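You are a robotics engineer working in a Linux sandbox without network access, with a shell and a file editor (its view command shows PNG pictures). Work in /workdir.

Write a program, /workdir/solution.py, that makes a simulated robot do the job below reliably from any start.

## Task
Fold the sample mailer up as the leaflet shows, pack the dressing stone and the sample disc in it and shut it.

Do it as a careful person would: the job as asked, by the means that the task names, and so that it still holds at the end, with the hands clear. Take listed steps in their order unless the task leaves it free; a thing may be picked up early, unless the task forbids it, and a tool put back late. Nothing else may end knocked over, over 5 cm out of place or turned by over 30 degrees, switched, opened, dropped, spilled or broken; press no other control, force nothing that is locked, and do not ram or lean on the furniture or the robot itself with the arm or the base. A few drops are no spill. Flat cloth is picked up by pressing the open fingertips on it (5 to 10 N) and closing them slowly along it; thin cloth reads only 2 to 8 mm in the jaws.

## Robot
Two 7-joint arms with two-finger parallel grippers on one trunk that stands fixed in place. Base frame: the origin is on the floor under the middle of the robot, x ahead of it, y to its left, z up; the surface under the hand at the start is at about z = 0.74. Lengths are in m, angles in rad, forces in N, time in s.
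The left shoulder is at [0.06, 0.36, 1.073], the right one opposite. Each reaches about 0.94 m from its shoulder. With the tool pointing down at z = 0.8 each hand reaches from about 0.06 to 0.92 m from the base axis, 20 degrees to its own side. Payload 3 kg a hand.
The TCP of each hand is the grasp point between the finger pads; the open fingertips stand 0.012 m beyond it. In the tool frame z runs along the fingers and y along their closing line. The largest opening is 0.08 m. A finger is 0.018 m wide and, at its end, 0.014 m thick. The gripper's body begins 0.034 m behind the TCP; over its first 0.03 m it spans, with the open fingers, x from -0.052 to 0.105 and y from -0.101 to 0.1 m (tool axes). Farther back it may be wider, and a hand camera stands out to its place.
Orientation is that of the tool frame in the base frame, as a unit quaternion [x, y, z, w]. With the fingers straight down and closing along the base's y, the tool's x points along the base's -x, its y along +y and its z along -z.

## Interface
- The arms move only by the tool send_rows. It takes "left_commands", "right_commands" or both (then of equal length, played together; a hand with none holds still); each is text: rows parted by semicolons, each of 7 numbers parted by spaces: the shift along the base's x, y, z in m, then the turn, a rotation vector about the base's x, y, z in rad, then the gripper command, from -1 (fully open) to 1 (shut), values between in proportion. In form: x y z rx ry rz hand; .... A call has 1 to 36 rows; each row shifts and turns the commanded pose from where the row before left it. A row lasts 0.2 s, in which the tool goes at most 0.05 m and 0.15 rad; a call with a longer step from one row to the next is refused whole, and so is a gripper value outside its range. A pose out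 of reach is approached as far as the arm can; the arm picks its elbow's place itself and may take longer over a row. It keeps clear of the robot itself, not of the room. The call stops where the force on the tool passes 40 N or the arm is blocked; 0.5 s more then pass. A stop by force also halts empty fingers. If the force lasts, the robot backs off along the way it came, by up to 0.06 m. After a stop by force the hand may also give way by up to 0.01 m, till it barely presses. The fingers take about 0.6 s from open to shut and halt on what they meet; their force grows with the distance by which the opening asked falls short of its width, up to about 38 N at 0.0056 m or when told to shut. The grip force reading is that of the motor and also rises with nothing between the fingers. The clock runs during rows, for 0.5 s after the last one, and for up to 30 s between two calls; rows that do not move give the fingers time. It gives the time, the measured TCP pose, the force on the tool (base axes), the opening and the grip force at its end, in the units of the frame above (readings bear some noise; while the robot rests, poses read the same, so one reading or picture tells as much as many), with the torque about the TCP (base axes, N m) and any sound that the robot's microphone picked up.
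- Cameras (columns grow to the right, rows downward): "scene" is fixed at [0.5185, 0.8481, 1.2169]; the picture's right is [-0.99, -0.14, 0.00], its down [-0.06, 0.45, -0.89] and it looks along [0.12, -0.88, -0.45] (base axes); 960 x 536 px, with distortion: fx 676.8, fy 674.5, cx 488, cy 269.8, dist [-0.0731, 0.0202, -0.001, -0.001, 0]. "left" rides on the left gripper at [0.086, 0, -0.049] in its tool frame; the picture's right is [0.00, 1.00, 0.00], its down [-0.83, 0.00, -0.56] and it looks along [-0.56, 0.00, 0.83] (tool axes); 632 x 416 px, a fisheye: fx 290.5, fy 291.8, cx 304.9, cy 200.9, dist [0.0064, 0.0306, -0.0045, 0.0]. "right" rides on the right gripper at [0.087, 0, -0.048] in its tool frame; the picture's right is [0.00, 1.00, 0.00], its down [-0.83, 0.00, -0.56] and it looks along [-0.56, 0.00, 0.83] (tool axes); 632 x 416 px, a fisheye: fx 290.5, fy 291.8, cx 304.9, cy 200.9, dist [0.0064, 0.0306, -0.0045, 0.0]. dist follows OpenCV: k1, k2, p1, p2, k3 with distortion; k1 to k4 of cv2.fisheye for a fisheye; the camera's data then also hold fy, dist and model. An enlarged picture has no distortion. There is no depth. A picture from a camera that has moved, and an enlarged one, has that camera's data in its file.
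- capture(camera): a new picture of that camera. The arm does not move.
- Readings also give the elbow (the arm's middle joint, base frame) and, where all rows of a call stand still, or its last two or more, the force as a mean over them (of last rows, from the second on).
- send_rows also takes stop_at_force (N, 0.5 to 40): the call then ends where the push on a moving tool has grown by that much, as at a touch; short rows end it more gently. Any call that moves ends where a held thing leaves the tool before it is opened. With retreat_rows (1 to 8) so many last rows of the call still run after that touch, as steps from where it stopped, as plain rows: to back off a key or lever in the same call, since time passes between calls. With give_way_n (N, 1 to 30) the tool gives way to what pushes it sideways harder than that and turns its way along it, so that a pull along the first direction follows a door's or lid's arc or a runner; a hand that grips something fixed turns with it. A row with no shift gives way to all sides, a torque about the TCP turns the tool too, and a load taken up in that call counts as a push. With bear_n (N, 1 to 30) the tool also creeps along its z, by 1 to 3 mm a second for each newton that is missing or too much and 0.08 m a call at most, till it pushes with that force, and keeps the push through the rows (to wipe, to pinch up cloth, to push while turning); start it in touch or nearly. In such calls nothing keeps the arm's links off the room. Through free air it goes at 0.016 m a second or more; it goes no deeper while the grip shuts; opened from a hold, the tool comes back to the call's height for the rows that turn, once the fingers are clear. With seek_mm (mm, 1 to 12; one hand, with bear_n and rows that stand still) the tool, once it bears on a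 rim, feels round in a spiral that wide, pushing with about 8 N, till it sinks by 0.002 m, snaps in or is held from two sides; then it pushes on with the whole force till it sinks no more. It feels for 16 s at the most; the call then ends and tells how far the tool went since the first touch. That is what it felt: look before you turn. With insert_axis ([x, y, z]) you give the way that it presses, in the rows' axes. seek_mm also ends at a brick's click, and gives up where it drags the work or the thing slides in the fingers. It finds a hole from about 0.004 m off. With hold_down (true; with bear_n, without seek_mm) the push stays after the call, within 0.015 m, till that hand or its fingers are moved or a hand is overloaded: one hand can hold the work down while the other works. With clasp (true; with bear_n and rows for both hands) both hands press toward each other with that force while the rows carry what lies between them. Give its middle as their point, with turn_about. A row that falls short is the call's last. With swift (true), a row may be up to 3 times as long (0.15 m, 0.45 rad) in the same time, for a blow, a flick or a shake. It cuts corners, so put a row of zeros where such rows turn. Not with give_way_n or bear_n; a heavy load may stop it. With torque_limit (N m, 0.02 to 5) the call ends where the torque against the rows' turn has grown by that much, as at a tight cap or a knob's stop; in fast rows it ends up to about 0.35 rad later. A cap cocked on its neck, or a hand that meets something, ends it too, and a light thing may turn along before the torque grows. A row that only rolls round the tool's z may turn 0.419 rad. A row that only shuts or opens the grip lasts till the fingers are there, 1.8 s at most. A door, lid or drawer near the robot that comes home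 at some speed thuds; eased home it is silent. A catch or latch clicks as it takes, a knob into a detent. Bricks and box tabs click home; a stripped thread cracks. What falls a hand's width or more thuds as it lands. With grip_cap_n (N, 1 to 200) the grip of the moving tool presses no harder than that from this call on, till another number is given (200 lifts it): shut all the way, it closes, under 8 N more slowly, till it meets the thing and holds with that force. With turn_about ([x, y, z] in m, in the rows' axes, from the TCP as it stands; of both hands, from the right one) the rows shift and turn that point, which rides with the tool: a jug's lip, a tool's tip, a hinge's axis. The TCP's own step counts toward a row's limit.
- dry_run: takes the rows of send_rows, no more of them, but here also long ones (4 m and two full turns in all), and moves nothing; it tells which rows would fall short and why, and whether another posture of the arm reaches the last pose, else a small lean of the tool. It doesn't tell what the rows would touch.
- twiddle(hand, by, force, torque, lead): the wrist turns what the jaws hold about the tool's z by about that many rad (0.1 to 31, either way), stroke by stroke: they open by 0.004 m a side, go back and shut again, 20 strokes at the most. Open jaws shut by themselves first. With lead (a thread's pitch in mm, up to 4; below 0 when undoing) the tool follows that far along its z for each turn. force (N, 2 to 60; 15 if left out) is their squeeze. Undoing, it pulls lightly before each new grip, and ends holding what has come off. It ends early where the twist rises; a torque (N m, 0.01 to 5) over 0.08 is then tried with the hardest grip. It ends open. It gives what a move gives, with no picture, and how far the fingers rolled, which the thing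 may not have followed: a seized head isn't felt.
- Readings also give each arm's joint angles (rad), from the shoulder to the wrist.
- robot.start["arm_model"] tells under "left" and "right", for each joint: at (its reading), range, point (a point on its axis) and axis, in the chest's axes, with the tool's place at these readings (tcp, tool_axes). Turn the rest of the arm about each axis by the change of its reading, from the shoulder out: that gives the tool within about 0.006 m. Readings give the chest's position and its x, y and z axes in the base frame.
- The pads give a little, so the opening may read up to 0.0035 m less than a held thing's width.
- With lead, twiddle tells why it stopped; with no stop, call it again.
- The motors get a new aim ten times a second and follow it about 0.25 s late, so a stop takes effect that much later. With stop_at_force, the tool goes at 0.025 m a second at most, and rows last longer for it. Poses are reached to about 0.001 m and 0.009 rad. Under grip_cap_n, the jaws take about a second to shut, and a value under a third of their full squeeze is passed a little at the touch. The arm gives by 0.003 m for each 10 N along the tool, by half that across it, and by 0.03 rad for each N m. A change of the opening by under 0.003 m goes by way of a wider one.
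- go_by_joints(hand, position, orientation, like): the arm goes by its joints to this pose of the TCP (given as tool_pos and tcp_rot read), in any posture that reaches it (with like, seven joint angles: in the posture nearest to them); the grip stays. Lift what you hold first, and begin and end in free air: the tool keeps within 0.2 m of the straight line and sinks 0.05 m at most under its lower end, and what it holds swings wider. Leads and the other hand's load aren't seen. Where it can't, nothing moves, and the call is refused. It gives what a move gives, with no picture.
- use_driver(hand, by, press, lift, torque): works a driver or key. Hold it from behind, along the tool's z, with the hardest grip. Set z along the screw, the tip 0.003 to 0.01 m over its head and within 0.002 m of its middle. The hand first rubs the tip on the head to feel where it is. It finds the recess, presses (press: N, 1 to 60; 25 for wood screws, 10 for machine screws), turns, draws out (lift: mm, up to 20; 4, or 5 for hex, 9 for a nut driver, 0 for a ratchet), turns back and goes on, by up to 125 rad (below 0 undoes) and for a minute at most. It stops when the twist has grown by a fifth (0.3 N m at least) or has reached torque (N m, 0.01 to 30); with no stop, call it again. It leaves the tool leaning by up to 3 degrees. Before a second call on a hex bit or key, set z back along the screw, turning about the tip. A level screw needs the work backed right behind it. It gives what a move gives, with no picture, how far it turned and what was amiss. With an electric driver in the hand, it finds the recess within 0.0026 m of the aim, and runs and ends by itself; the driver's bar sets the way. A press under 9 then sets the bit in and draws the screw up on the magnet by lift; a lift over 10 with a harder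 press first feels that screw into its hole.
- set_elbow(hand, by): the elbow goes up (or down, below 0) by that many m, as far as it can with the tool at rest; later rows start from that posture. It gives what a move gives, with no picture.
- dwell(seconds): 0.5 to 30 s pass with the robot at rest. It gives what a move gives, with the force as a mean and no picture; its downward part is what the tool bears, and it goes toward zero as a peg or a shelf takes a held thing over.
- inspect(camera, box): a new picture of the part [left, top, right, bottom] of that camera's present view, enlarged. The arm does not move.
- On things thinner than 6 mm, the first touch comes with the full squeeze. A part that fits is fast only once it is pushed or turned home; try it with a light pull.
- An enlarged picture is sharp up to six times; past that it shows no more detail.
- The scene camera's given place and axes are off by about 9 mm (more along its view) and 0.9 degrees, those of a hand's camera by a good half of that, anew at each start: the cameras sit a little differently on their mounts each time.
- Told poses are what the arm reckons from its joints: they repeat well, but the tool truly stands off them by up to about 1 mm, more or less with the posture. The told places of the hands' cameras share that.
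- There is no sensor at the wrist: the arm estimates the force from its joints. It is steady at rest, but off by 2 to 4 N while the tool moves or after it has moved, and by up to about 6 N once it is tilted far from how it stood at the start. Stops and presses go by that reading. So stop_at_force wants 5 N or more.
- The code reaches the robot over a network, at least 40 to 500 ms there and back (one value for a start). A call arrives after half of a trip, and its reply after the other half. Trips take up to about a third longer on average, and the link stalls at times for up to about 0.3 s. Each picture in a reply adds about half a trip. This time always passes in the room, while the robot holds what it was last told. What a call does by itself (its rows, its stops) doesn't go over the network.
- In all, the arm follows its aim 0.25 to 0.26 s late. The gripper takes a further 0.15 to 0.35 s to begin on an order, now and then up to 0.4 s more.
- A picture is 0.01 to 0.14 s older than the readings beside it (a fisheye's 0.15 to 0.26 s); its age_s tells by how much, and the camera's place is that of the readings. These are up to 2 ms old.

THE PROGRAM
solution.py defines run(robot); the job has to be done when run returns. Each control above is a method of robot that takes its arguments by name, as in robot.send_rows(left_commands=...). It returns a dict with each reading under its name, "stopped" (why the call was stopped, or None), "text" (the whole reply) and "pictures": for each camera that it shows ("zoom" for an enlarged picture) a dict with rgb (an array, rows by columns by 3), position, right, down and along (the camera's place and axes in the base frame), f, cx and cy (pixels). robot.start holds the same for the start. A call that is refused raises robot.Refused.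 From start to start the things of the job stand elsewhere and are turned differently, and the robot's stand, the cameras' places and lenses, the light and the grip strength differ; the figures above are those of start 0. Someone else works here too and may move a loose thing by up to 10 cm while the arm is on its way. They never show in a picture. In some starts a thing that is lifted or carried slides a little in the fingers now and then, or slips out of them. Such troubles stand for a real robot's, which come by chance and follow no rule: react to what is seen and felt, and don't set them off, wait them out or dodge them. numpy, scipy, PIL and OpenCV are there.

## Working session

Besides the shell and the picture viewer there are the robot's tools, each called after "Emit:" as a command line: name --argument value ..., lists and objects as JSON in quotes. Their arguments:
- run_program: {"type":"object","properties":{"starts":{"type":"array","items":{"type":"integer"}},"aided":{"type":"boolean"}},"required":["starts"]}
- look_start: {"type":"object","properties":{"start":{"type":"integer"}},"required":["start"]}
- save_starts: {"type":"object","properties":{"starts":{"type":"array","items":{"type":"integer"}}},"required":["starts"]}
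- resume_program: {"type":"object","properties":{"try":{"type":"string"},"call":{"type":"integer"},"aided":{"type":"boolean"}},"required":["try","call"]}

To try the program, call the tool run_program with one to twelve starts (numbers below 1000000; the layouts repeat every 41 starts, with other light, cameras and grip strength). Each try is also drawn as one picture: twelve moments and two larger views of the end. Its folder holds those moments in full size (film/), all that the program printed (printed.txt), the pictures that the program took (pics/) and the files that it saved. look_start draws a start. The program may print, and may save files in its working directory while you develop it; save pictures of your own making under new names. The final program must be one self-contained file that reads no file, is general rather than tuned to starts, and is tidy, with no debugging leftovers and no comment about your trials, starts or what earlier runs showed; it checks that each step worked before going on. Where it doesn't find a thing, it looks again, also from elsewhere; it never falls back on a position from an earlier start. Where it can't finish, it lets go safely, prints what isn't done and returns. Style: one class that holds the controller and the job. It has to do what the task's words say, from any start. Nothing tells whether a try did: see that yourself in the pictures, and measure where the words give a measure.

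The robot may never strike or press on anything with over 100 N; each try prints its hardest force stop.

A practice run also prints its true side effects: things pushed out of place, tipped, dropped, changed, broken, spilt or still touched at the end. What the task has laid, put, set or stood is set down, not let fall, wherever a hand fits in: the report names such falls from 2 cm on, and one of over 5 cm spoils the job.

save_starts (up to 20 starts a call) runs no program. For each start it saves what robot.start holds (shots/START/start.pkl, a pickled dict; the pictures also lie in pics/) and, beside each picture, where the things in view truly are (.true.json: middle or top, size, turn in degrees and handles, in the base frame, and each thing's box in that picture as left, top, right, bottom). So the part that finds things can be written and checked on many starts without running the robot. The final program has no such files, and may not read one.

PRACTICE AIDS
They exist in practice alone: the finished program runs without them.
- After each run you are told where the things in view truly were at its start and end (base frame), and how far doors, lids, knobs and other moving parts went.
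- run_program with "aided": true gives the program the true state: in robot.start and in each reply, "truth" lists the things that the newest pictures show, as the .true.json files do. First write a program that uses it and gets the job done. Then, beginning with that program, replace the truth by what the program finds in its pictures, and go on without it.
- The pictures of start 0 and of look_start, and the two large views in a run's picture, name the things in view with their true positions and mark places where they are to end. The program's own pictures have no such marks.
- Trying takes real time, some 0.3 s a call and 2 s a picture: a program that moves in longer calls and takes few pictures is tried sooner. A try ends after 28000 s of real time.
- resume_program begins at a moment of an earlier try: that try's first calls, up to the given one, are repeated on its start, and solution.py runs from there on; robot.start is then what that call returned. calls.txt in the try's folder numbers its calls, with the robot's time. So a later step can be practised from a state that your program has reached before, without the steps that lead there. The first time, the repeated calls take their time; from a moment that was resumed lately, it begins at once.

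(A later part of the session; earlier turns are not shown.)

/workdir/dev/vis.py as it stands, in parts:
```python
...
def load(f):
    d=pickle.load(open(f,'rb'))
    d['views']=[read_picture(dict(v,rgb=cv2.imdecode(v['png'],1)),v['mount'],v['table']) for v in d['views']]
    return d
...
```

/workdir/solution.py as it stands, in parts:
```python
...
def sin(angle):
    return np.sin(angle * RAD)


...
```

Emit:
run_program --starts '[123,124,127,128,129,130,132,133,134,135,137,140]'

```text
start 123: the program ran to its end; ended at 877 s after 405 calls; force stops 0; side effects: none; picture: runs/066_start123/film.png
truly, at the start (base frame, m): sample mailer middle [0.592, 0.083, 0.741], turned 55.0 degrees; dressing stone middle [0.617, -0.289, 0.748], turned 44.0 degrees; sample mailer inside top [0.589, 0.086, 0.743], turned 55.0 degrees; sample disc middle [0.618, 0.313, 0.748], turned -31.0 degrees; sample mailer left front ear middle [0.595, -0.058, 0.741], turned to -0.0 degrees (shut 90.0, open 0.0); sample mailer left inner wall middle [0.482, -0.073, 0.741], turned to 0.0 degrees (shut 90.0, open 0.0); sample mailer left wall top middle [0.501, -0.046, 0.741], turned to 0.0 degrees (shut 90.0, open 0.0); sample mailer left outer wall middle [0.521, -0.018, 0.741], turned to -0.0 degrees (shut 90.0, open 0.0); sample mailer right lid wing middle [0.514, 0.265, 0.741], turned to 0.0 degrees (shut 90.0, open 0.0); sample mailer right back ear middle [0.589, 0.224, 0.741], turned to 0.0 degrees (shut 90.0, open 0.0); sample mailer left back ear middle [0.458, 0.038, 0.741], turned to 0.0 degrees (shut 90.0, open 0.0); sample mailer front wall middle [0.661, 0.035, 0.741], turned to 0.0 degrees (shut 90.0, open 0.0); sample mailer lid middle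 [0.455, 0.179, 0.741], turned to -0.0 degrees (shut 90.0, open 0.0); sample mailer tuck flap middle [0.39, 0.225, 0.741], turned to -0.0 degrees (shut 90.0, open 0.0); sample mailer right inner wall middle [0.702, 0.24, 0.741], turned to 0.0 degrees (shut 90.0, open 0.0); sample mailer right wall top middle [0.682, 0.212, 0.741], turned to 0.0 degrees (shut 90.0, open 0.0)
truly, at the end (base frame, m): sample mailer middle [0.568, 0.002, 0.741], turned -91.0 degrees; sample mailer left wall top middle [0.57, 0.093, 0.803], turned to 81.3 degrees (shut 90.0, open 0.0); sample mailer right wall top middle [0.566, -0.088, 0.803], turned to 86.1 degrees (shut 90.0, open 0.0); sample mailer left outer wall middle [0.57, 0.096, 0.772], turned to 89.6 degrees (shut 90.0, open 0.0); sample mailer right outer wall middle [0.565, -0.091, 0.772], turned to 89.6 degrees (shut 90.0, open 0.0); sample mailer left inner wall middle [0.57, 0.089, 0.774], turned to 97.9 degrees (shut 90.0, open 0.0); sample mailer right inner wall middle [0.566, -0.084, 0.773], turned to 93.2 degrees (shut 90.0, open 0.0); sample mailer lid middle [0.568, 0.002, 0.801], turned to 90.1 degrees (shut 90.0, open 0.0); sample mailer tuck flap middle [0.516, 0.004, 0.773], turned to 89.5 degrees (shut 90.0, open 0.0); sample mailer front wall middle [0.513, 0.004, 0.772], turned to 89.3 degrees (shut 90.0, open 0.0)
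truly, parts that move: sample mailer left front ear turns from 90 (shut) to 0 (open) degrees: -0 at the start, -22.8 to 160.8 on the way, 89.5 at the end; sample mailer left inner wall turns from 90 (shut) to 0 (open) degrees: 0 at the start, 0 to 105.3 on the way, 97.9 at the end; sample mailer left wall top turns from 90 (shut) to 0 (open) degrees: 0 at the start, -0.3 to 97.8 on the way, 81.3 at the end; sample mailer left outer wall turns from 90 (shut) to 0 (open) degrees: -0 at the start, -0.6 to 90.6 on the way, 89.6 at the end; sample mailer right lid wing turns from 90 (shut) to 0 (open) degrees: 0 at the start, 0 to 163.7 on the way, 95.7 at the end; sample mailer right back ear turns from 90 (shut) to 0 (open) degrees: 0 at the start, -28.2 to 157.6 on the way, 89.5 at the end; sample mailer left back ear turns from 90 (shut) to 0 (open) degrees: 0 at the start, -28.2 to 159.5 on the way, 89.5 at the end; sample mailer front wall turns from 90 (shut) to 0 (open) degrees: 0 at the start, -3.1 to 146.3 on the way, 89.3 at the end
The mailer is folded, packed and shut.

start 124: the program ran to its end; ended at 853 s after 408 calls; force stops 0; side effects: none; picture: runs/066_start124/film.png
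truly, at the start (base frame, m): sample mailer middle [0.622, 0.028, 0.741], turned 173.0 degrees; dressing stone middle [0.648, -0.346, 0.748], turned -166.0 degrees; sample mailer inside top [0.621, 0.024, 0.743], turned 173.0 degrees; sample disc middle [0.704, 0.242, 0.748], turned -60.0 degrees; sample mailer tuck flap middle [0.592, -0.217, 0.741], turned to -0.0 degrees (shut 90.0, open 0.0); sample mailer lid middle [0.602, -0.138, 0.741], turned to -0.0 degrees (shut 90.0, open 0.0); sample mailer right front ear middle [0.519, 0.124, 0.741], turned to -0.0 degrees (shut 90.0, open 0.0); sample mailer right lid wing middle [0.498, -0.126, 0.741], turned to 0.0 degrees (shut 90.0, open 0.0); sample mailer left lid wing middle [0.705, -0.151, 0.741], turned to 0.0 degrees (shut 90.0, open 0.0); sample mailer back wall middle [0.611, -0.056, 0.741], turned to -0.0 degrees (shut 90.0, open 0.0); sample mailer front wall middle [0.632, 0.112, 0.741], turned to 0.0 degrees (shut 90.0, open 0.0); sample mailer right back ear middle [0.499, -0.041, 0.741], turned to 0.0 degrees (shut 90.0, open 0.0); sample mailer right outer wall middle [0.498, 0.043, 0.741], turned to -0.0 degrees (shut 90.0, open 0.0); sample mailer right wall top middle [0.465, 0.047, 0.741], turned to 0.0 degrees (shut 90.0, open 0.0); sample mailer left back ear middle [0.724, -0.068, 0.741], turned to 0.0 degrees (shut 90.0, open 0.0); sample mailer right inner wall middle [0.432, 0.051, 0.741], turned to 0.0 degrees (shut 90.0, open 0.0)
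truly, at the end (base frame, m): sample mailer right wall top middle [0.558, -0.092, 0.803], turned to 86.3 degrees (shut 90.0, open 0.0); sample mailer left wall top middle [0.565, 0.089, 0.803], turned to 80.9 degrees (shut 90.0, open 0.0); sample mailer right outer wall middle [0.558, -0.095, 0.772], turned to 89.6 degrees (shut 90.0, open 0.0); sample mailer left outer wall middle [0.565, 0.092, 0.772], turned to 89.6 degrees (shut 90.0, open 0.0); sample mailer right lid wing middle [0.559, -0.081, 0.779], turned to 95.6 degrees (shut 90.0, open 0.0); sample mailer right inner wall middle [0.558, -0.088, 0.773], turned to 93.0 degrees (shut 90.0, open 0.0); sample mailer left inner wall middle [0.565, 0.085, 0.774], turned to 98.3 degrees (shut 90.0, open 0.0); sample mailer lid middle [0.562, -0.002, 0.802], turned to 89.6 degrees (shut 90.0, open 0.0); sample mailer tuck flap middle [0.51, 0.0, 0.774], turned to 90.0 degrees (shut 90.0, open 0.0); sample mailer front wall middle [0.507, 0.0, 0.772], turned to 89.1 degrees (shut 90.0, open 0.0)
truly, parts that move: sample mailer tuck flap turns from 90 (shut) to 0 (open) degrees: -0 at the start, -1.2 to 111.1 on the way, 90 at the end; sample mailer lid turns from 90 (shut) to 0 (open) degrees: -0 at the start, -109.1 to 89.6 on the way, 89.6 at the end; sample mailer right front ear turns from 90 (shut) to 0 (open) degrees: -0 at the start, -22.7 to 160.8 on the way, 89.5 at the end; sample mailer right lid wing turns from 90 (shut) to 0 (open) degrees: 0 at the start, 0 to 163.5 on the way, 95.6 at the end; sample mailer left lid wing turns from 90 (shut) to 0 (open) degrees: 0 at the start, 0 to 162.5 on the way, 94.9 at the end; sample mailer back wall turns from 90 (shut) to 0 (open) degrees: -0 at the start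, -0 to 149.3 on the way, 91.2 at the end; sample mailer front wall turns from 90 (shut) to 0 (open) degrees: 0 at the start, -2.2 to 146.3 on the way, 89.1 at the end; sample mailer right back ear turns from 90 (shut) to 0 (open) degrees: 0 at the start, -32.8 to 161 on the way, 89.5 at the end
The mailer is folded, packed and shut.

start 127: the program ran to its end; ended at 874 s after 427 calls; force stops 1, the hardest at 40 N; side effects: none; picture: runs/066_start127/film.png
truly, at the start (base frame, m): sample mailer middle [0.663, 0.089, 0.741], turned -166.0 degrees; dressing stone middle [0.457, -0.33, 0.748], turned 134.0 degrees; sample mailer inside top [0.664, 0.085, 0.743], turned -166.0 degrees; sample disc middle [0.617, 0.286, 0.748], turned 53.0 degrees; sample mailer front wall middle [0.642, 0.171, 0.741], turned to 0.0 degrees (shut 90.0, open 0.0); sample mailer right front ear middle [0.532, 0.142, 0.741], turned to -0.0 degrees (shut 90.0, open 0.0); sample mailer left front ear middle [0.753, 0.198, 0.741], turned to -0.0 degrees (shut 90.0, open 0.0); sample mailer right lid wing middle [0.603, -0.099, 0.741], turned to 0.0 degrees (shut 90.0, open 0.0); sample mailer tuck flap middle [0.724, -0.15, 0.741], turned to -0.0 degrees (shut 90.0, open 0.0); sample mailer right outer wall middle [0.543, 0.059, 0.741], turned to -0.0 degrees (shut 90.0, open 0.0); sample mailer lid middle [0.704, -0.073, 0.741], turned to -0.0 degrees (shut 90.0, open 0.0); sample mailer right wall top middle [0.51, 0.05, 0.741], turned to 0.0 degrees (shut 90.0, open 0.0); sample mailer left outer wall middle [0.783, 0.12, 0.741], turned to -0.0 degrees (shut 90.0, open 0.0); sample mailer right back ear middle [0.573, -0.019, 0.741], turned to 0.0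 degrees (shut 90.0, open 0.0); sample mailer right inner wall middle [0.478, 0.042, 0.741], turned to 0.0 degrees (shut 90.0, open 0.0); sample mailer left wall top middle [0.816, 0.128, 0.741], turned to 0.0 degrees (shut 90.0, open 0.0)
truly, at the end (base frame, m): sample mailer right wall top middle [0.563, -0.093, 0.803], turned to 82.1 degrees (shut 90.0, open 0.0); sample mailer left wall top middle [0.566, 0.088, 0.803], turned to 84.2 degrees (shut 90.0, open 0.0); sample mailer right outer wall middle [0.563, -0.096, 0.772], turned to 89.6 degrees (shut 90.0, open 0.0); sample mailer left outer wall middle [0.566, 0.091, 0.772], turned to 89.6 degrees (shut 90.0, open 0.0); sample mailer right inner wall middle [0.563, -0.089, 0.773], turned to 97.2 degrees (shut 90.0, open 0.0); sample mailer left inner wall middle [0.566, 0.084, 0.773], turned to 95.1 degrees (shut 90.0, open 0.0); sample mailer lid middle [0.565, -0.003, 0.801], turned to 90.2 degrees (shut 90.0, open 0.0); sample mailer tuck flap middle [0.513, -0.002, 0.773], turned to 89.4 degrees (shut 90.0, open 0.0); sample mailer front wall middle [0.51, -0.002, 0.772], turned to 89.4 degrees (shut 90.0, open 0.0)
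truly, parts that move: sample mailer front wall turns from 90 (shut) to 0 (open) degrees: 0 at the start, -4.1 to 148.1 on the way, 89.4 at the end; sample mailer right front ear turns from 90 (shut) to 0 (open) degrees: -0 at the start, -27.8 to 158 on the way, 89.5 at the end; sample mailer left front ear turns from 90 (shut) to 0 (open) degrees: -0 at the start, -27.8 to 162.3 on the way, 89.5 at the end; sample mailer right lid wing turns from 90 (shut) to 0 (open) degrees: 0 at the start, 0 to 160.3 on the way, 93.7 at the end; sample mailer tuck flap turns from 90 (shut) to 0 (open) degrees: -0 at the start, -2.2 to 111.2 on the way, 89.4 at the end; sample mailer right outer wall turns from 90 (shut) to 0 (open) degrees: -0 at the start, -0.6 to 90.5 on the way, 89.6 at the end; sample mailer lid turns from 90 (shut) to 0 (open) degrees: -0 at the start, -108.1 to 90.2 on the way, 90.2 at the end; sample mailer right wall top turns from 90 (shut) to 0 (open) degrees: 0 at the start, -0.2 to 98.3 on the way, 82.1 at the end
Setback: stopped in row 3 (left hand): the held thing left the tool; the commanded pose is now the measured one
The mailer is folded, packed and shut.

start 128: the program ran to its end; ended at 890 s after 400 calls; force stops 0; side effects: none; picture: runs/066_start128/film.png
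truly, at the start (base frame, m): sample mailer middle [0.492, 0.005, 0.741], turned -78.0 degrees; dressing stone middle [0.567, -0.298, 0.748], turned -156.0 degrees; sample mailer inside top [0.496, 0.006, 0.743], turned -78.0 degrees; sample disc middle [0.462, 0.347, 0.748], turned 83.0 degrees; sample mailer left inner wall middle [0.453, 0.192, 0.741], turned to 0.0 degrees (shut 90.0, open 0.0); sample mailer left wall top middle [0.46, 0.16, 0.741], turned to 0.0 degrees (shut 90.0, open 0.0); sample mailer left back ear middle [0.55, 0.133, 0.741], turned to 0.0 degrees (shut 90.0, open 0.0); sample mailer left outer wall middle [0.467, 0.127, 0.741], turned to -0.0 degrees (shut 90.0, open 0.0); sample mailer left lid wing middle [0.635, 0.141, 0.741], turned to 0.0 degrees (shut 90.0, open 0.0); sample mailer right inner wall middle [0.53, -0.182, 0.741], turned to 0.0 degrees (shut 90.0, open 0.0); sample mailer right wall top middle [0.524, -0.149, 0.741], turned to 0.0 degrees (shut 90.0, open 0.0); sample mailer left front ear middle [0.387, 0.1, 0.741], turned to -0.0 degrees (shut 90.0, open 0.0); sample mailer right outer wall middle [0.517, -0.116, 0.741], turned to -0.0 degrees (shut 90.0, open 0.0); sample mailer right back ear middle [0.596, -0.089, 0.741], turned to 0.0 degrees (shut 90.0, open 0.0); sample mailer right front ear middle [0.433, -0.123, 0.741], turned to -0.0 degrees (shut 90.0, open 0.0); sample mailer back wall middle [0.575, 0.022, 0.741], turned to -0.0 degrees (shut 90.0, open 0.0)
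truly, at the end (base frame, m): sample mailer right wall top middle [0.49, -0.091, 0.803], turned to 81.7 degrees (shut 90.0, open 0.0); sample mailer left wall top middle [0.492, 0.09, 0.803], turned to 82.0 degrees (shut 90.0, open 0.0); sample mailer right outer wall middle [0.49, -0.094, 0.772], turned to 89.6 degrees (shut 90.0, open 0.0); sample mailer left outer wall middle [0.492, 0.093, 0.772], turned to 89.6 degrees (shut 90.0, open 0.0); sample mailer right lid wing middle [0.491, -0.08, 0.78], turned to 96.0 degrees (shut 90.0, open 0.0); sample mailer right inner wall middle [0.49, -0.087, 0.774], turned to 97.6 degrees (shut 90.0, open 0.0); sample mailer left lid wing middle [0.492, 0.079, 0.78], turned to 96.5 degrees (shut 90.0, open 0.0); sample mailer left inner wall middle [0.492, 0.086, 0.773], turned to 97.3 degrees (shut 90.0, open 0.0); sample mailer lid middle [0.492, -0.001, 0.802], turned to 89.2 degrees (shut 90.0, open 0.0); sample mailer back wall middle [0.545, -0.001, 0.772], turned to 91.0 degrees (shut 90.0, open 0.0); sample mailer tuck flap middle [0.44, 0.0, 0.775], turned to 90.4 degrees (shut 90.0, open 0.0); sample mailer front wall middle [0.437, 0.0, 0.772], turned to 89.3 degrees (shut 90.0, open 0.0)
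truly, parts that move: sample mailer left inner wall turns from 90 (shut) to 0 (open) degrees: 0 at the start, 0 to 103 on the way, 97.3 at the end; sample mailer left wall top turns from 90 (shut) to 0 (open) degrees: 0 at the start, -0.5 to 98.3 on the way, 82 at the end; sample mailer left back ear turns from 90 (shut) to 0 (open) degrees: 0 at the start, -32.7 to 161.4 on the way, 89.5 at the end; sample mailer left outer wall turns from 90 (shut) to 0 (open) degrees: -0 at the start, -0.8 to 90.5 on the way, 89.6 at the end; sample mailer left lid wing turns from 90 (shut) to 0 (open) degrees: 0 at the start, 0 to 165.1 on the way, 96.5 at the end; sample mailer right inner wall turns from 90 (shut) to 0 (open) degrees: 0 at the start, 0 to 104.7 on the way, 97.6 at the end; sample mailer right wall top turns from 90 (shut) to 0 (open) degrees: 0 at the start, 0 to 98.4 on the way, 81.7 at the end; sample mailer left front ear turns from 90 (shut) to 0 (open) degrees: -0 at the start, -26.4 to 158.9 on the way, 89.5 at the end
The mailer is folded, packed and shut.

start 129: the program ran to its end; ended at 853 s after 407 calls; force stops 0; side effects: none; picture: runs/066_start129/film.png
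truly, at the start (base frame, m): sample mailer middle [0.533, -0.096, 0.741], turned -40.0 degrees; dressing stone middle [0.612, -0.399, 0.748], turned -99.0 degrees; sample mailer inside top [0.535, -0.093, 0.743], turned -40.0 degrees; sample disc middle [0.456, 0.161, 0.748], turned 41.0 degrees; sample mailer right front ear middle [0.567, -0.233, 0.741], turned to -0.0 degrees (shut 90.0, open 0.0); sample mailer left lid wing middle [0.56, 0.099, 0.741], turned to 0.0 degrees (shut 90.0, open 0.0); sample mailer tuck flap middle [0.691, 0.093, 0.741], turned to -0.0 degrees (shut 90.0, open 0.0); sample mailer lid middle [0.64, 0.032, 0.741], turned to -0.0 degrees (shut 90.0, open 0.0); sample mailer front wall middle [0.479, -0.161, 0.741], turned to 0.0 degrees (shut 90.0, open 0.0); sample mailer left back ear middle [0.499, 0.04, 0.741], turned to 0.0 degrees (shut 90.0, open 0.0); sample mailer back wall middle [0.587, -0.031, 0.741], turned to -0.0 degrees (shut 90.0, open 0.0); sample mailer right outer wall middle [0.628, -0.176, 0.741], turned to -0.0 degrees (shut 90.0, open 0.0); sample mailer right wall top middle [0.654, -0.198, 0.741], turned to 0.0 degrees (shut 90.0, open 0.0); sample mailer right inner wall middle [0.679, -0.219, 0.741], turned to 0.0 degrees (shut 90.0, open 0.0); sample mailer right lid wing middle [0.721, -0.035, 0.741], turned to 0.0 degrees (shut 90.0, open 0.0); sample mailer left outer wall middle [0.438, -0.017, 0.741], turned to -0.0 degrees (shut 90.0, open 0.0)
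truly, at the end (base frame, m): sample mailer right wall top middle [0.496, -0.091, 0.803], turned to 82.9 degrees (shut 90.0, open 0.0); sample mailer left wall top middle [0.496, 0.09, 0.803], turned to 83.6 degrees (shut 90.0, open 0.0); sample mailer right outer wall middle [0.496, -0.094, 0.772], turned to 89.6 degrees (shut 90.0, open 0.0); sample mailer left outer wall middle [0.496, 0.093, 0.772], turned to 89.6 degrees (shut 90.0, open 0.0); sample mailer right lid wing middle [0.497, -0.081, 0.78], turned to 95.0 degrees (shut 90.0, open 0.0); sample mailer right inner wall middle [0.496, -0.087, 0.773], turned to 96.4 degrees (shut 90.0, open 0.0); sample mailer left lid wing middle [0.497, 0.08, 0.78], turned to 94.4 degrees (shut 90.0, open 0.0); sample mailer left inner wall middle [0.496, 0.086, 0.773], turned to 95.7 degrees (shut 90.0, open 0.0); sample mailer lid middle [0.497, -0.001, 0.802], turned to 90.0 degrees (shut 90.0, open 0.0); sample mailer tuck flap middle [0.445, 0.0, 0.775], turned to 89.6 degrees (shut 90.0, open 0.0); sample mailer back wall middle [0.55, -0.001, 0.772], turned to 90.5 degrees (shut 90.0, open 0.0); sample mailer front wall middle [0.442, 0.0, 0.772], turned to 89.8 degrees (shut 90.0, open 0.0)
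truly, parts that move: sample mailer right front ear turns from 90 (shut) to 0 (open) degrees: -0 at the start, -27.8 to 160.2 on the way, 89.5 at the end; sample mailer left lid wing turns from 90 (shut) to 0 (open) degrees: 0 at the start, 0 to 163.7 on the way, 94.4 at the end; sample mailer tuck flap turns from 90 (shut) to 0 (open) degrees: -0 at the start, -0.2 to 111.1 on the way, 89.6 at the end; sample mailer lid turns from 90 (shut) to 0 (open) degrees: -0 at the start, -108.4 to 90 on the way, 90 at the end; sample mailer front wall turns from 90 (shut) to 0 (open) degrees: 0 at the start, -4 to 148.3 on the way, 89.8 at the end; sample mailer left back ear turns from 90 (shut) to 0 (open) degrees: 0 at the start, -31.6 to 160.9 on the way, 89.5 at the end; sample mailer back wall turns from 90 (shut) to 0 (open) degrees: -0 at the start, -0 to 149.1 on the way, 90.5 at the end; sample mailer right outer wall turns from 90 (shut) to 0 (open) degrees: -0 at the start, -0 to 90.5 on the way, 89.6 at the end
The mailer is folded, packed and shut.

start 130: the program ran to its end; ended at 861 s after 420 calls; force stops 0; side effects: none; picture: runs/066_start130/film.png
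truly, at the start (base frame, m): sample mailer middle [0.535, -0.165, 0.741], turned 145.0 degrees; dressing stone middle [0.487, -0.532, 0.748], turned -69.0 degrees; sample mailer inside top [0.532, -0.169, 0.743], turned 145.0 degrees; sample disc middle [0.483, 0.114, 0.748], turned -43.0 degrees; sample mailer right front ear middle [0.488, -0.032, 0.741], turned to -0.0 degrees (shut 90.0, open 0.0); sample mailer right wall top middle [0.405, -0.075, 0.741], turned to 0.0 degrees (shut 90.0, open 0.0); sample mailer right inner wall middle [0.377, -0.057, 0.741], turned to 0.0 degrees (shut 90.0, open 0.0); sample mailer right outer wall middle [0.433, -0.095, 0.741], turned to -0.0 degrees (shut 90.0, open 0.0); sample mailer front wall middle [0.582, -0.096, 0.741], turned to 0.0 degrees (shut 90.0, open 0.0); sample mailer lid middle [0.439, -0.303, 0.741], turned to -0.0 degrees (shut 90.0, open 0.0); sample mailer tuck flap middle [0.394, -0.368, 0.741], turned to -0.0 degrees (shut 90.0, open 0.0); sample mailer right lid wing middle [0.353, -0.244, 0.741], turned to 0.0 degrees (shut 90.0, open 0.0); sample mailer back wall middle [0.486, -0.235, 0.741], turned to -0.0 degrees (shut 90.0, open 0.0); sample mailer right back ear middle [0.394, -0.169, 0.741], turned to 0.0 degrees (shut 90.0, open 0.0); sample mailer left lid wing middle [0.525, -0.363, 0.741], turned to 0.0 degrees (shut 90.0, open 0.0); sample mailer left back ear middle [0.581, -0.298, 0.741], turned to 0.0 degrees (shut 90.0, open 0.0)
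truly, at the end (base frame, m): sample mailer right wall top middle [0.517, -0.091, 0.803], turned to 82.0 degrees (shut 90.0, open 0.0); sample mailer left wall top middle [0.518, 0.089, 0.803], turned to 83.5 degrees (shut 90.0, open 0.0); sample mailer left outer wall middle [0.518, 0.093, 0.772], turned to 89.6 degrees (shut 90.0, open 0.0); sample mailer right outer wall middle [0.517, -0.095, 0.772], turned to 89.6 degrees (shut 90.0, open 0.0); sample mailer right inner wall middle [0.517, -0.087, 0.773], turned to 97.2 degrees (shut 90.0, open 0.0); sample mailer left inner wall middle [0.518, 0.085, 0.773], turned to 95.8 degrees (shut 90.0, open 0.0); sample mailer lid middle [0.518, -0.001, 0.801], turned to 90.1 degrees (shut 90.0, open 0.0); sample mailer tuck flap middle [0.466, -0.001, 0.773], turned to 89.5 degrees (shut 90.0, open 0.0); sample mailer front wall middle [0.463, -0.001, 0.772], turned to 89.3 degrees (shut 90.0, open 0.0); sample mailer back wall middle [0.571, -0.001, 0.772], turned to 91.1 degrees (shut 90.0, open 0.0)
truly, parts that move: sample mailer right front ear turns from 90 (shut) to 0 (open) degrees: -0 at the start, -26.5 to 158.2 on the way, 89.5 at the end; sample mailer right wall top turns from 90 (shut) to 0 (open) degrees: 0 at the start, -0.3 to 98.1 on the way, 82 at the end; sample mailer right inner wall turns from 90 (shut) to 0 (open) degrees: 0 at the start, 0 to 110.5 on the way, 97.2 at the end; sample mailer right outer wall turns from 90 (shut) to 0 (open) degrees: -0 at the start, -0.7 to 90.5 on the way, 89.6 at the end; sample mailer front wall turns from 90 (shut) to 0 (open) degrees: 0 at the start, -2.6 to 147.6 on the way, 89.3 at the end; sample mailer lid turns from 90 (shut) to 0 (open) degrees: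 -0 at the start, -108.6 to 90.1 on the way, 90.1 at the end; sample mailer tuck flap turns from 90 (shut) to 0 (open) degrees: -0 at the start, -1.6 to 111.7 on the way, 89.5 at the end; sample mailer right lid wing turns from 90 (shut) to 0 (open) degrees: 0 at the start, 0 to 163 on the way, 95.2 at the end
Setback: stopped in row 14 (left hand): the held thing left the tool; the commanded pose is now the measured one
The mailer is folded, packed and shut.

start 132: the program ran to its end; ended at 842 s after 405 calls; force stops 0; side effects: none; picture: runs/066_start132/film.png
truly, at the start (base frame, m): sample mailer middle [0.69, -0.08, 0.741], turned 136.0 degrees; dressing stone middle [0.554, -0.455, 0.748], turned 103.0 degrees; sample mailer inside top [0.687, -0.083, 0.743], turned 136.0 degrees; sample disc middle [0.675, 0.206, 0.748], turned 87.0 degrees; sample mailer right front ear middle [0.666, 0.059, 0.741], turned to -0.0 degrees (shut 90.0, open 0.0); sample mailer right inner wall middle [0.552, 0.053, 0.741], turned to 0.0 degrees (shut 90.0, open 0.0); sample mailer right wall top middle [0.576, 0.03, 0.741], turned to 0.0 degrees (shut 90.0, open 0.0); sample mailer right outer wall middle [0.601, 0.006, 0.741], turned to -0.0 degrees (shut 90.0, open 0.0); sample mailer tuck flap middle [0.519, -0.258, 0.741], turned to -0.0 degrees (shut 90.0, open 0.0); sample mailer lid middle [0.574, -0.2, 0.741], turned to -0.0 degrees (shut 90.0, open 0.0); sample mailer front wall middle [0.748, -0.019, 0.741], turned to 0.0 degrees (shut 90.0, open 0.0); sample mailer left lid wing middle [0.649, -0.273, 0.741], turned to 0.0 degrees (shut 90.0, open 0.0); sample mailer right lid wing middle [0.498, -0.128, 0.741], turned to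 0.0 degrees (shut 90.0, open 0.0); sample mailer right back ear middle [0.55, -0.061, 0.741], turned to 0.0 degrees (shut 90.0, open 0.0); sample mailer back wall middle [0.631, -0.141, 0.741], turned to -0.0 degrees (shut 90.0, open 0.0); sample mailer left back ear middle [0.714, -0.218, 0.741], turned to 0.0 degrees (shut 90.0, open 0.0)
truly, at the end (base frame, m): sample mailer right wall top middle [0.564, -0.09, 0.803], turned to 84.0 degrees (shut 90.0, open 0.0); sample mailer left wall top middle [0.564, 0.09, 0.803], turned to 81.5 degrees (shut 90.0, open 0.0); sample mailer right outer wall middle [0.564, -0.094, 0.772], turned to 89.6 degrees (shut 90.0, open 0.0); sample mailer left outer wall middle [0.564, 0.093, 0.772], turned to 89.6 degrees (shut 90.0, open 0.0); sample mailer left inner wall middle [0.564, 0.086, 0.774], turned to 97.8 degrees (shut 90.0, open 0.0); sample mailer right inner wall middle [0.564, -0.087, 0.773], turned to 95.2 degrees (shut 90.0, open 0.0); sample mailer lid middle [0.564, 0.0, 0.802], turned to 89.7 degrees (shut 90.0, open 0.0); sample mailer tuck flap middle [0.513, 0.0, 0.774], turned to 89.9 degrees (shut 90.0, open 0.0); sample mailer front wall middle [0.51, 0.0, 0.772], turned to 89.1 degrees (shut 90.0, open 0.0)
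truly, parts that move: sample mailer right front ear turns from 90 (shut) to 0 (open) degrees: -0 at the start, -23.5 to 159.5 on the way, 89.5 at the end; sample mailer right inner wall turns from 90 (shut) to 0 (open) degrees: 0 at the start, 0 to 111 on the way, 95.2 at the end; sample mailer right wall top turns from 90 (shut) to 0 (open) degrees: 0 at the start, -0.3 to 98.4 on the way, 84 at the end; sample mailer right outer wall turns from 90 (shut) to 0 (open) degrees: -0 at the start, -0.7 to 90.5 on the way, 89.6 at the end; sample mailer tuck flap turns from 90 (shut) to 0 (open) degrees: -0 at the start, -1.2 to 111.8 on the way, 89.9 at the end; sample mailer lid turns from 90 (shut) to 0 (open) degrees: -0 at the start, -109 to 89.7 on the way, 89.7 at the end; sample mailer front wall turns from 90 (shut) to 0 (open) degrees: 0 at the start, -1.9 to 146.6 on the way, 89.1 at the end; sample mailer left lid wing turns from 90 (shut) to 0 (open) degrees: 0 at the start, 0 to 162.5 on the way, 94.9 at the end
The mailer is folded, packed and shut.

start 133: the program ran to its end; ended at 894 s after 411 calls; force stops 0; side effects: none; picture: runs/066_start133/film.png
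truly, at the start (base frame, m): sample mailer middle [0.522, -0.028, 0.741], turned -64.0 degrees; dressing stone middle [0.429, -0.31, 0.748], turned -151.0 degrees; sample mailer inside top [0.526, -0.026, 0.743], turned -64.0 degrees; sample disc middle [0.737, 0.26, 0.748], turned -10.0 degrees; sample mailer left lid wing middle [0.628, 0.139, 0.741], turned to 0.0 degrees (shut 90.0, open 0.0); sample mailer left back ear middle [0.547, 0.111, 0.741], turned to 0.0 degrees (shut 90.0, open 0.0); sample mailer tuck flap middle [0.744, 0.08, 0.741], turned to -0.0 degrees (shut 90.0, open 0.0); sample mailer lid middle [0.673, 0.045, 0.741], turned to -0.0 degrees (shut 90.0, open 0.0); sample mailer back wall middle [0.598, 0.009, 0.741], turned to -0.0 degrees (shut 90.0, open 0.0); sample mailer left wall top middle [0.453, 0.114, 0.741], turned to 0.0 degrees (shut 90.0, open 0.0); sample mailer left inner wall middle [0.439, 0.144, 0.741], turned to 0.0 degrees (shut 90.0, open 0.0); sample mailer left outer wall middle [0.468, 0.083, 0.741], turned to -0.0 degrees (shut 90.0, open 0.0); sample mailer right inner wall middle [0.606, -0.2, 0.741], turned to 0.0 degrees (shut 90.0, open 0.0); sample mailer right wall top middle [0.591, -0.17, 0.741], turned to 0.0 degrees (shut 90.0, open 0.0); sample mailer right outer wall middle [0.576, -0.14, 0.741], turned to -0.0 degrees (shut 90.0, open 0.0); sample mailer right lid wing middle [0.719, -0.049, 0.741], turned to 0.0 degrees (shut 90.0, open 0.0)
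truly, at the end (base frame, m): sample mailer right wall top middle [0.516, -0.091, 0.803], turned to 80.9 degrees (shut 90.0, open 0.0); sample mailer left wall top middle [0.519, 0.089, 0.803], turned to 87.6 degrees (shut 90.0, open 0.0); sample mailer right outer wall middle [0.516, -0.094, 0.772], turned to 89.6 degrees (shut 90.0, open 0.0); sample mailer left outer wall middle [0.519, 0.093, 0.772], turned to 89.5 degrees (shut 90.0, open 0.0); sample mailer right inner wall middle [0.517, -0.087, 0.774], turned to 98.3 degrees (shut 90.0, open 0.0); sample mailer left inner wall middle [0.519, 0.086, 0.773], turned to 91.7 degrees (shut 90.0, open 0.0); sample mailer left lid wing middle [0.519, 0.079, 0.779], turned to 96.4 degrees (shut 90.0, open 0.0); sample mailer lid middle [0.518, -0.001, 0.801], turned to 90.3 degrees (shut 90.0, open 0.0); sample mailer tuck flap middle [0.466, 0.0, 0.773], turned to 89.4 degrees (shut 90.0, open 0.0); sample mailer front wall middle [0.463, 0.0, 0.772], turned to 89.2 degrees (shut 90.0, open 0.0); sample mailer back wall middle [0.571, -0.001, 0.772], turned to 91.1 degrees (shut 90.0, open 0.0)
truly, parts that move: sample mailer left lid wing turns from 90 (shut) to 0 (open) degrees: 0 at the start, 0 to 164.8 on the way, 96.4 at the end; sample mailer left back ear turns from 90 (shut) to 0 (open) degrees: 0 at the start, -31.1 to 160.6 on the way, 89.5 at the end; sample mailer tuck flap turns from 90 (shut) to 0 (open) degrees: -0 at the start, -3.4 to 111.5 on the way, 89.4 at the end; sample mailer lid turns from 90 (shut) to 0 (open) degrees: -0 at the start, -107.9 to 90.3 on the way, 90.3 at the end; sample mailer back wall turns from 90 (shut) to 0 (open) degrees: -0 at the start, -0 to 149 on the way,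 91.1 at the end; sample mailer left wall top turns from 90 (shut) to 0 (open) degrees: 0 at the start, -0.3 to 97.8 on the way, 87.6 at the end; sample mailer left inner wall turns from 90 (shut) to 0 (open) degrees: 0 at the start, 0 to 110.3 on the way, 91.7 at the end; sample mailer left outer wall turns from 90 (shut) to 0 (open) degrees: -0 at the start, -0.6 to 90.6 on the way, 89.5 at the end
The mailer is folded, packed and shut.

start 134: the program ran to its end; ended at 839 s after 404 calls; force stops 0; side effects: none; picture: runs/066_start134/film.png
truly, at the start (base frame, m): sample mailer middle [0.643, -0.161, 0.741], turned -28.0 degrees; dressing stone middle [0.536, -0.387, 0.748], turned -155.0 degrees; sample mailer inside top [0.645, -0.157, 0.743], turned -28.0 degrees; sample disc middle [0.773, 0.209, 0.748], turned 150.0 degrees; sample mailer left lid wing middle [0.63, 0.036, 0.741], turned to 0.0 degrees (shut 90.0, open 0.0); sample mailer front wall middle [0.604, -0.235, 0.741], turned to 0.0 degrees (shut 90.0, open 0.0); sample mailer left front ear middle [0.504, -0.181, 0.741], turned to -0.0 degrees (shut 90.0, open 0.0); sample mailer tuck flap middle [0.759, 0.057, 0.741], turned to -0.0 degrees (shut 90.0, open 0.0); sample mailer lid middle [0.722, -0.013, 0.741], turned to -0.0 degrees (shut 90.0, open 0.0); sample mailer right front ear middle [0.705, -0.288, 0.741], turned to -0.0 degrees (shut 90.0, open 0.0); sample mailer left back ear middle [0.582, -0.034, 0.741], turned to 0.0 degrees (shut 90.0, open 0.0); sample mailer left outer wall middle [0.534, -0.103, 0.741], turned to -0.0 degrees (shut 90.0, open 0.0); sample mailer left wall top middle [0.504, -0.087, 0.741], turned to 0.0 degrees (shut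 90.0, open 0.0); sample mailer back wall middle [0.683, -0.086, 0.741], turned to -0.0 degrees (shut 90.0, open 0.0); sample mailer left inner wall middle [0.475, -0.071, 0.741], turned to 0.0 degrees (shut 90.0, open 0.0); sample mailer right outer wall middle [0.753, -0.219, 0.741], turned to -0.0 degrees (shut 90.0, open 0.0)
truly, at the end (base frame, m): sample mailer left wall top middle [0.561, 0.092, 0.803], turned to 81.0 degrees (shut 90.0, open 0.0); sample mailer right wall top middle [0.559, -0.089, 0.803], turned to 85.1 degrees (shut 90.0, open 0.0); sample mailer left outer wall middle [0.562, 0.095, 0.772], turned to 89.6 degrees (shut 90.0, open 0.0); sample mailer right outer wall middle [0.559, -0.092, 0.772], turned to 89.6 degrees (shut 90.0, open 0.0); sample mailer right inner wall middle [0.559, -0.085, 0.773], turned to 94.2 degrees (shut 90.0, open 0.0); sample mailer right lid wing middle [0.559, -0.078, 0.779], turned to 95.5 degrees (shut 90.0, open 0.0); sample mailer lid middle [0.56, 0.002, 0.802], turned to 89.8 degrees (shut 90.0, open 0.0); sample mailer tuck flap middle [0.509, 0.002, 0.774], turned to 89.8 degrees (shut 90.0, open 0.0); sample mailer front wall middle [0.506, 0.002, 0.772], turned to 89.1 degrees (shut 90.0, open 0.0)
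truly, parts that move: sample mailer left lid wing turns from 90 (shut) to 0 (open) degrees: 0 at the start, 0 to 162.1 on the way, 94.6 at the end; sample mailer front wall turns from 90 (shut) to 0 (open) degrees: 0 at the start, -21.4 to 146.5 on the way, 89.1 at the end; sample mailer left front ear turns from 90 (shut) to 0 (open) degrees: -0 at the start, -23.4 to 160.2 on the way, 89.5 at the end; sample mailer tuck flap turns from 90 (shut) to 0 (open) degrees: -0 at the start, -2.4 to 111.5 on the way, 89.8 at the end; sample mailer lid turns from 90 (shut) to 0 (open) degrees: -0 at the start, -108 to 89.8 on the way, 89.8 at the end; sample mailer right front ear turns from 90 (shut) to 0 (open) degrees: -0 at the start, -23.4 to 160.9 on the way, 89.5 at the end; sample mailer left back ear turns from 90 (shut) to 0 (open) degrees: 0 at the start, -29.5 to 159.1 on the way, 89.5 at the end; sample mailer left outer wall turns from 90 (shut) to 0 (open) degrees: -0 at the start, -0.5 to 90.5 on the way, 89.6 at the end
The mailer is folded, packed and shut.

start 135: the program ran to its end; ended at 869 s after 416 calls; force stops 0; side effects: none; picture: runs/066_start135/film.png
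truly, at the start (base frame, m): sample mailer middle [0.526, -0.114, 0.741], turned -122.0 degrees; dressing stone middle [0.632, -0.434, 0.748], turned -21.0 degrees; sample mailer inside top [0.529, -0.116, 0.743], turned -122.0 degrees; sample disc middle [0.64, 0.261, 0.748], turned -80.0 degrees; sample mailer right inner wall middle [0.425, -0.276, 0.741], turned to 0.0 degrees (shut 90.0, open 0.0); sample mailer right wall top middle [0.443, -0.248, 0.741], turned to 0.0 degrees (shut 90.0, open 0.0); sample mailer right outer wall middle [0.46, -0.219, 0.741], turned to -0.0 degrees (shut 90.0, open 0.0); sample mailer right back ear middle [0.536, -0.254, 0.741], turned to 0.0 degrees (shut 90.0, open 0.0); sample mailer right front ear middle [0.395, -0.167, 0.741], turned to -0.0 degrees (shut 90.0, open 0.0); sample mailer left inner wall middle [0.626, 0.049, 0.741], turned to 0.0 degrees (shut 90.0, open 0.0); sample mailer right lid wing middle [0.613, -0.291, 0.741], turned to 0.0 degrees (shut 90.0, open 0.0); sample mailer left front ear middle [0.515, 0.027, 0.741], turned to -0.0 degrees (shut 90.0, open 0.0); sample mailer left wall top middle [0.609, 0.02, 0.741], turned to 0.0 degrees (shut 90.0, open 0.0); sample mailer left outer wall middle [0.591, -0.008, 0.741], turned to -0.0 degrees (shut 90.0, open 0.0); sample mailer back wall middle [0.598, -0.158, 0.741], turned to -0.0 degrees (shut 90.0, open 0.0); sample mailer front wall middle [0.454, -0.07, 0.741], turned to 0.0 degrees (shut 90.0, open 0.0)
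truly, at the end (base frame, m): sample mailer left wall top middle [0.561, 0.093, 0.803], turned to 82.0 degrees (shut 90.0, open 0.0); sample mailer right wall top middle [0.559, -0.087, 0.803], turned to 85.6 degrees (shut 90.0, open 0.0); sample mailer left outer wall middle [0.561, 0.096, 0.772], turned to 89.6 degrees (shut 90.0, open 0.0); sample mailer right outer wall middle [0.559, -0.091, 0.772], turned to 89.6 degrees (shut 90.0, open 0.0); sample mailer left inner wall middle [0.561, 0.089, 0.773], turned to 97.3 degrees (shut 90.0, open 0.0); sample mailer right inner wall middle [0.559, -0.084, 0.773], turned to 93.7 degrees (shut 90.0, open 0.0); sample mailer lid middle [0.56, 0.003, 0.801], turned to 90.6 degrees (shut 90.0, open 0.0); sample mailer tuck flap middle [0.509, 0.004, 0.772], turned to 89.0 degrees (shut 90.0, open 0.0); sample mailer front wall middle [0.506, 0.004, 0.772], turned to 89.2 degrees (shut 90.0, open 0.0)
truly, parts that move: sample mailer right inner wall turns from 90 (shut) to 0 (open) degrees: 0 at the start, 0 to 110.5 on the way, 93.7 at the end; sample mailer right wall top turns from 90 (shut) to 0 (open) degrees: 0 at the start, -0.5 to 98.5 on the way, 85.6 at the end; sample mailer right outer wall turns from 90 (shut) to 0 (open) degrees: -0 at the start, -0.8 to 90.5 on the way, 89.6 at the end; sample mailer right back ear turns from 90 (shut) to 0 (open) degrees: 0 at the start, -32.8 to 158.9 on the way, 89.5 at the end; sample mailer right front ear turns from 90 (shut) to 0 (open) degrees: -0 at the start, -26.1 to 161.6 on the way, 89.5 at the end; sample mailer left inner wall turns from 90 (shut) to 0 (open) degrees: 0 at the start, 0 to 101.1 on the way, 97.3 at the end; sample mailer right lid wing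 turns from 90 (shut) to 0 (open) degrees: 0 at the start, 0 to 162.2 on the way, 94.9 at the end; sample mailer left front ear turns from 90 (shut) to 0 (open) degrees: -0 at the start, -26.1 to 157 on the way, 89.5 at the end
Setback: stopped in row 8 (left hand): the held thing left the tool; the commanded pose is now the measured one
The mailer is folded, packed and shut.

start 137: the program ran to its end; ended at 876 s after 405 calls; force stops 0; side effects: none; picture: runs/066_start137/film.png
truly, at the start (base frame, m): sample mailer middle [0.561, -0.1, 0.741], turned -133.0 degrees; dressing stone middle [0.452, -0.407, 0.748], turned 41.0 degrees; sample mailer inside top [0.564, -0.103, 0.743], turned -133.0 degrees; sample disc middle [0.516, 0.298, 0.748], turned -137.0 degrees; sample mailer right lid wing middle [0.611, -0.292, 0.741], turned to 0.0 degrees (shut 90.0, open 0.0); sample mailer right back ear middle [0.543, -0.24, 0.741], turned to 0.0 degrees (shut 90.0, open 0.0); sample mailer left front ear middle [0.579, 0.039, 0.741], turned to -0.0 degrees (shut 90.0, open 0.0); sample mailer right inner wall middle [0.43, -0.239, 0.741], turned to 0.0 degrees (shut 90.0, open 0.0); sample mailer left inner wall middle [0.692, 0.038, 0.741], turned to 0.0 degrees (shut 90.0, open 0.0); sample mailer right wall top middle [0.452, -0.215, 0.741], turned to 0.0 degrees (shut 90.0, open 0.0); sample mailer left wall top middle [0.669, 0.014, 0.741], turned to 0.0 degrees (shut 90.0, open 0.0); sample mailer right outer wall middle [0.476, -0.19, 0.741], turned to -0.0 degrees (shut 90.0, open 0.0); sample mailer left outer wall middle [0.646, -0.01, 0.741], turned to -0.0 degrees (shut 90.0, open 0.0); sample mailer lid middle [0.683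, -0.215, 0.741], turned to -0.0 degrees (shut 90.0, open 0.0); sample mailer back wall middle [0.622, -0.159, 0.741], turned to -0.0 degrees (shut 90.0, open 0.0); sample mailer tuck flap middle [0.74, -0.27, 0.741], turned to -0.0 degrees (shut 90.0, open 0.0)
truly, at the end (base frame, m): sample mailer middle [0.52, -0.003, 0.741], turned -92.0 degrees; sample mailer right wall top middle [0.518, -0.093, 0.803], turned to 80.8 degrees (shut 90.0, open 0.0); sample mailer left wall top middle [0.523, 0.087, 0.803], turned to 81.7 degrees (shut 90.0, open 0.0); sample mailer right outer wall middle [0.518, -0.096, 0.772], turned to 89.6 degrees (shut 90.0, open 0.0); sample mailer left outer wall middle [0.523, 0.091, 0.772], turned to 89.6 degrees (shut 90.0, open 0.0); sample mailer right inner wall middle [0.518, -0.089, 0.774], turned to 98.4 degrees (shut 90.0, open 0.0); sample mailer left inner wall middle [0.523, 0.084, 0.774], turned to 97.6 degrees (shut 90.0, open 0.0); sample mailer lid middle [0.52, -0.003, 0.801], turned to 89.9 degrees (shut 90.0, open 0.0); sample mailer tuck flap middle [0.469, -0.001, 0.773], turned to 89.7 degrees (shut 90.0, open 0.0); sample mailer front wall middle [0.466, -0.001, 0.772], turned to 89.1 degrees (shut 90.0, open 0.0)
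truly, parts that move: sample mailer right lid wing turns from 90 (shut) to 0 (open) degrees: 0 at the start, 0 to 164.6 on the way, 96.2 at the end; sample mailer right back ear turns from 90 (shut) to 0 (open) degrees: 0 at the start, -30.9 to 159.7 on the way, 89.5 at the end; sample mailer left front ear turns from 90 (shut) to 0 (open) degrees: -0 at the start, -24.3 to 159.4 on the way, 89.5 at the end; sample mailer right inner wall turns from 90 (shut) to 0 (open) degrees: 0 at the start, 0 to 104.4 on the way, 98.4 at the end; sample mailer left inner wall turns from 90 (shut) to 0 (open) degrees: 0 at the start, 0 to 101.3 on the way, 97.6 at the end; sample mailer right wall top turns from 90 (shut) to 0 (open) degrees: 0 at the start, -0.3 to 98.8 on the way, 80.8 at the end; sample mailer left wall top turns from 90 (shut) to 0 (open) degrees: 0 at the start, 0 to 98.1 on the way, 81.7 at the end; sample mailer right outer wall turns from 90 (shut) to 0 (open) degrees: -0 at the start, -0.7 to 90.5 on the way, 89.6 at the end
The mailer is folded, packed and shut.

start 140: the program ran to its end; ended at 873 s after 408 calls; force stops 2, the hardest at 40 N; side effects: none; picture: runs/066_start140/film.png
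truly, at the start (base frame, m): sample mailer middle [0.508, 0.0, 0.741], turned 60.0 degrees; dressing stone middle [0.475, -0.441, 0.748], turned 137.0 degrees; sample mailer inside top [0.505, 0.002, 0.743], turned 60.0 degrees; sample disc middle [0.493, 0.384, 0.748], turned -154.0 degrees; sample mailer left front ear middle [0.522, -0.14, 0.741], turned to -0.0 degrees (shut 90.0, open 0.0); sample mailer left inner wall middle [0.411, -0.165, 0.741], turned to 0.0 degrees (shut 90.0, open 0.0); sample mailer left wall top middle [0.428, -0.136, 0.741], turned to 0.0 degrees (shut 90.0, open 0.0); sample mailer right inner wall middle [0.605, 0.164, 0.741], turned to 0.0 degrees (shut 90.0, open 0.0); sample mailer right wall top middle [0.588, 0.136, 0.741], turned to 0.0 degrees (shut 90.0, open 0.0); sample mailer left outer wall middle [0.445, -0.107, 0.741], turned to -0.0 degrees (shut 90.0, open 0.0); sample mailer right back ear middle [0.494, 0.14, 0.741], turned to 0.0 degrees (shut 90.0, open 0.0); sample mailer right outer wall middle [0.571, 0.107, 0.741], turned to -0.0 degrees (shut 90.0, open 0.0); sample mailer front wall middle [0.581, -0.043, 0.741], turned to 0.0 degrees (shut 90.0, open 0.0); sample mailer right lid wing middle [0.416, 0.175, 0.741], turned to 0.0 degrees (shut 90.0, open 0.0); sample mailer right front ear middle [0.637, 0.056, 0.741], turned to -0.0 degrees (shut 90.0, open 0.0); sample mailer back wall middle [0.435, 0.043, 0.741], turned to -0.0 degrees (shut 90.0, open 0.0)
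truly, at the end (base frame, m): sample mailer left wall top middle [0.464, 0.09, 0.803], turned to 84.2 degrees (shut 90.0, open 0.0); sample mailer right wall top middle [0.457, -0.09, 0.803], turned to 81.2 degrees (shut 90.0, open 0.0); sample mailer left outer wall middle [0.464, 0.093, 0.772], turned to 89.6 degrees (shut 90.0, open 0.0); sample mailer right outer wall middle [0.456, -0.094, 0.772], turned to 89.6 degrees (shut 90.0, open 0.0); sample mailer left lid wing middle [0.464, 0.079, 0.78], turned to 95.9 degrees (shut 90.0, open 0.0); sample mailer left inner wall middle [0.464, 0.086, 0.773], turned to 95.1 degrees (shut 90.0, open 0.0); sample mailer right lid wing middle [0.457, -0.08, 0.78], turned to 94.9 degrees (shut 90.0, open 0.0); sample mailer right inner wall middle [0.457, -0.087, 0.774], turned to 98.0 degrees (shut 90.0, open 0.0); sample mailer lid middle [0.461, 0.0, 0.802], turned to 89.2 degrees (shut 90.0, open 0.0); sample mailer back wall middle [0.514, -0.003, 0.772], turned to 91.1 degrees (shut 90.0, open 0.0); sample mailer tuck flap middle [0.409, 0.002, 0.775], turned to 90.4 degrees (shut 90.0, open 0.0); sample mailer front wall middle [0.406, 0.002, 0.772], turned to 89.3 degrees (shut 90.0, open 0.0)
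truly, parts that move: sample mailer left front ear turns from 90 (shut) to 0 (open) degrees: -0 at the start, -25 to 161.4 on the way, 89.5 at the end; sample mailer left inner wall turns from 90 (shut) to 0 (open) degrees: 0 at the start, -0.1 to 110.5 on the way, 95.1 at the end; sample mailer left wall top turns from 90 (shut) to 0 (open) degrees: 0 at the start, -0.2 to 98.5 on the way, 84.2 at the end; sample mailer right inner wall turns from 90 (shut) to 0 (open) degrees: 0 at the start, 0 to 106.4 on the way, 98 at the end; sample mailer right wall top turns from 90 (shut) to 0 (open) degrees: 0 at the start, 0 to 98.2 on the way, 81.2 at the end; sample mailer left outer wall turns from 90 (shut) to 0 (open) degrees: -0 at the start, -0.6 to 90.5 on the way, 89.6 at the end; sample mailer right back ear turns from 90 (shut) to 0 (open) degrees: 0 at the start, -35.8 to 162.7 on the way, 89.5 at the end; sample mailer right outer wall turns from 90 (shut) to 0 (open) degrees: -0 at the start, -0 to 90.5 on the way, 89.6 at the end
Setback: stopped in row 1 (right hand): the force on the tool passed its limit at 40 N (the readings are from after the stop); the commanded pose is now the measured one
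The mailer is folded, packed and shut.
```

```bash
cd /workdir && cp solution.py dev/solution_066.py && rm -rf dev/src_v6 && cp -r src dev/src_v6; ls runs/066_start123; head -5 runs/066_start123/calls.txt | cut -c1-200; cat > dev/packed.py <<'E'
"montage of the last top view into the box in each try of a run"
import sys,glob,json,cv2,numpy as np
tiles=[]
for d in sorted(glob.glob(f'runs/{sys.argv[1]}_*')):
    best=None
    for f in sorted(glob.glob(d+'/pics/*_left.json')):
        j=json.load(open(f)); a=j['along']
        if abs(a[2]+np.sin(np.radians(72)))<0.02 and 1.0<j['position'][2]<1.07: best=f
    if not best: tiles.append(np.zeros((300,400,3),np.uint8)); continue
    im=cv2.imread(best[:-5]+'.png')[80:320,145:465]; im=cv2.resize(im,(400,300),interpolation=cv2.INTER_CUBIC)
    im=np.uint8(255*(im/255.)**0.7)
    cv2.putText(im,d.split('start')[1],(5,22),0,0.7,(0,255,255),2); tiles.append(im)
while len(tiles)%4: tiles.append(np.zeros_like(tiles[0]))
cv2.imwrite('m.jpg',np.vstack([np.hstack(tiles[i:i+4]) for i in range(0,len(tiles),4)]))
E
python3 dev/packed.py 066; for s in 127 130 135 140; do echo == $s; grep -n -i "stop\|thud" runs/066_start$s/calls.txt | cut -c1-220; done
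```

```text
calls.txt
film
film.png
pics
printed.txt
solution.py
1 2.4 s send_rows
2 3.5 s dwell
3 3.6 s capture
4 3.9 s capture
5 6.4 s send_rows
== 127
== 130
== 135
== 140
```

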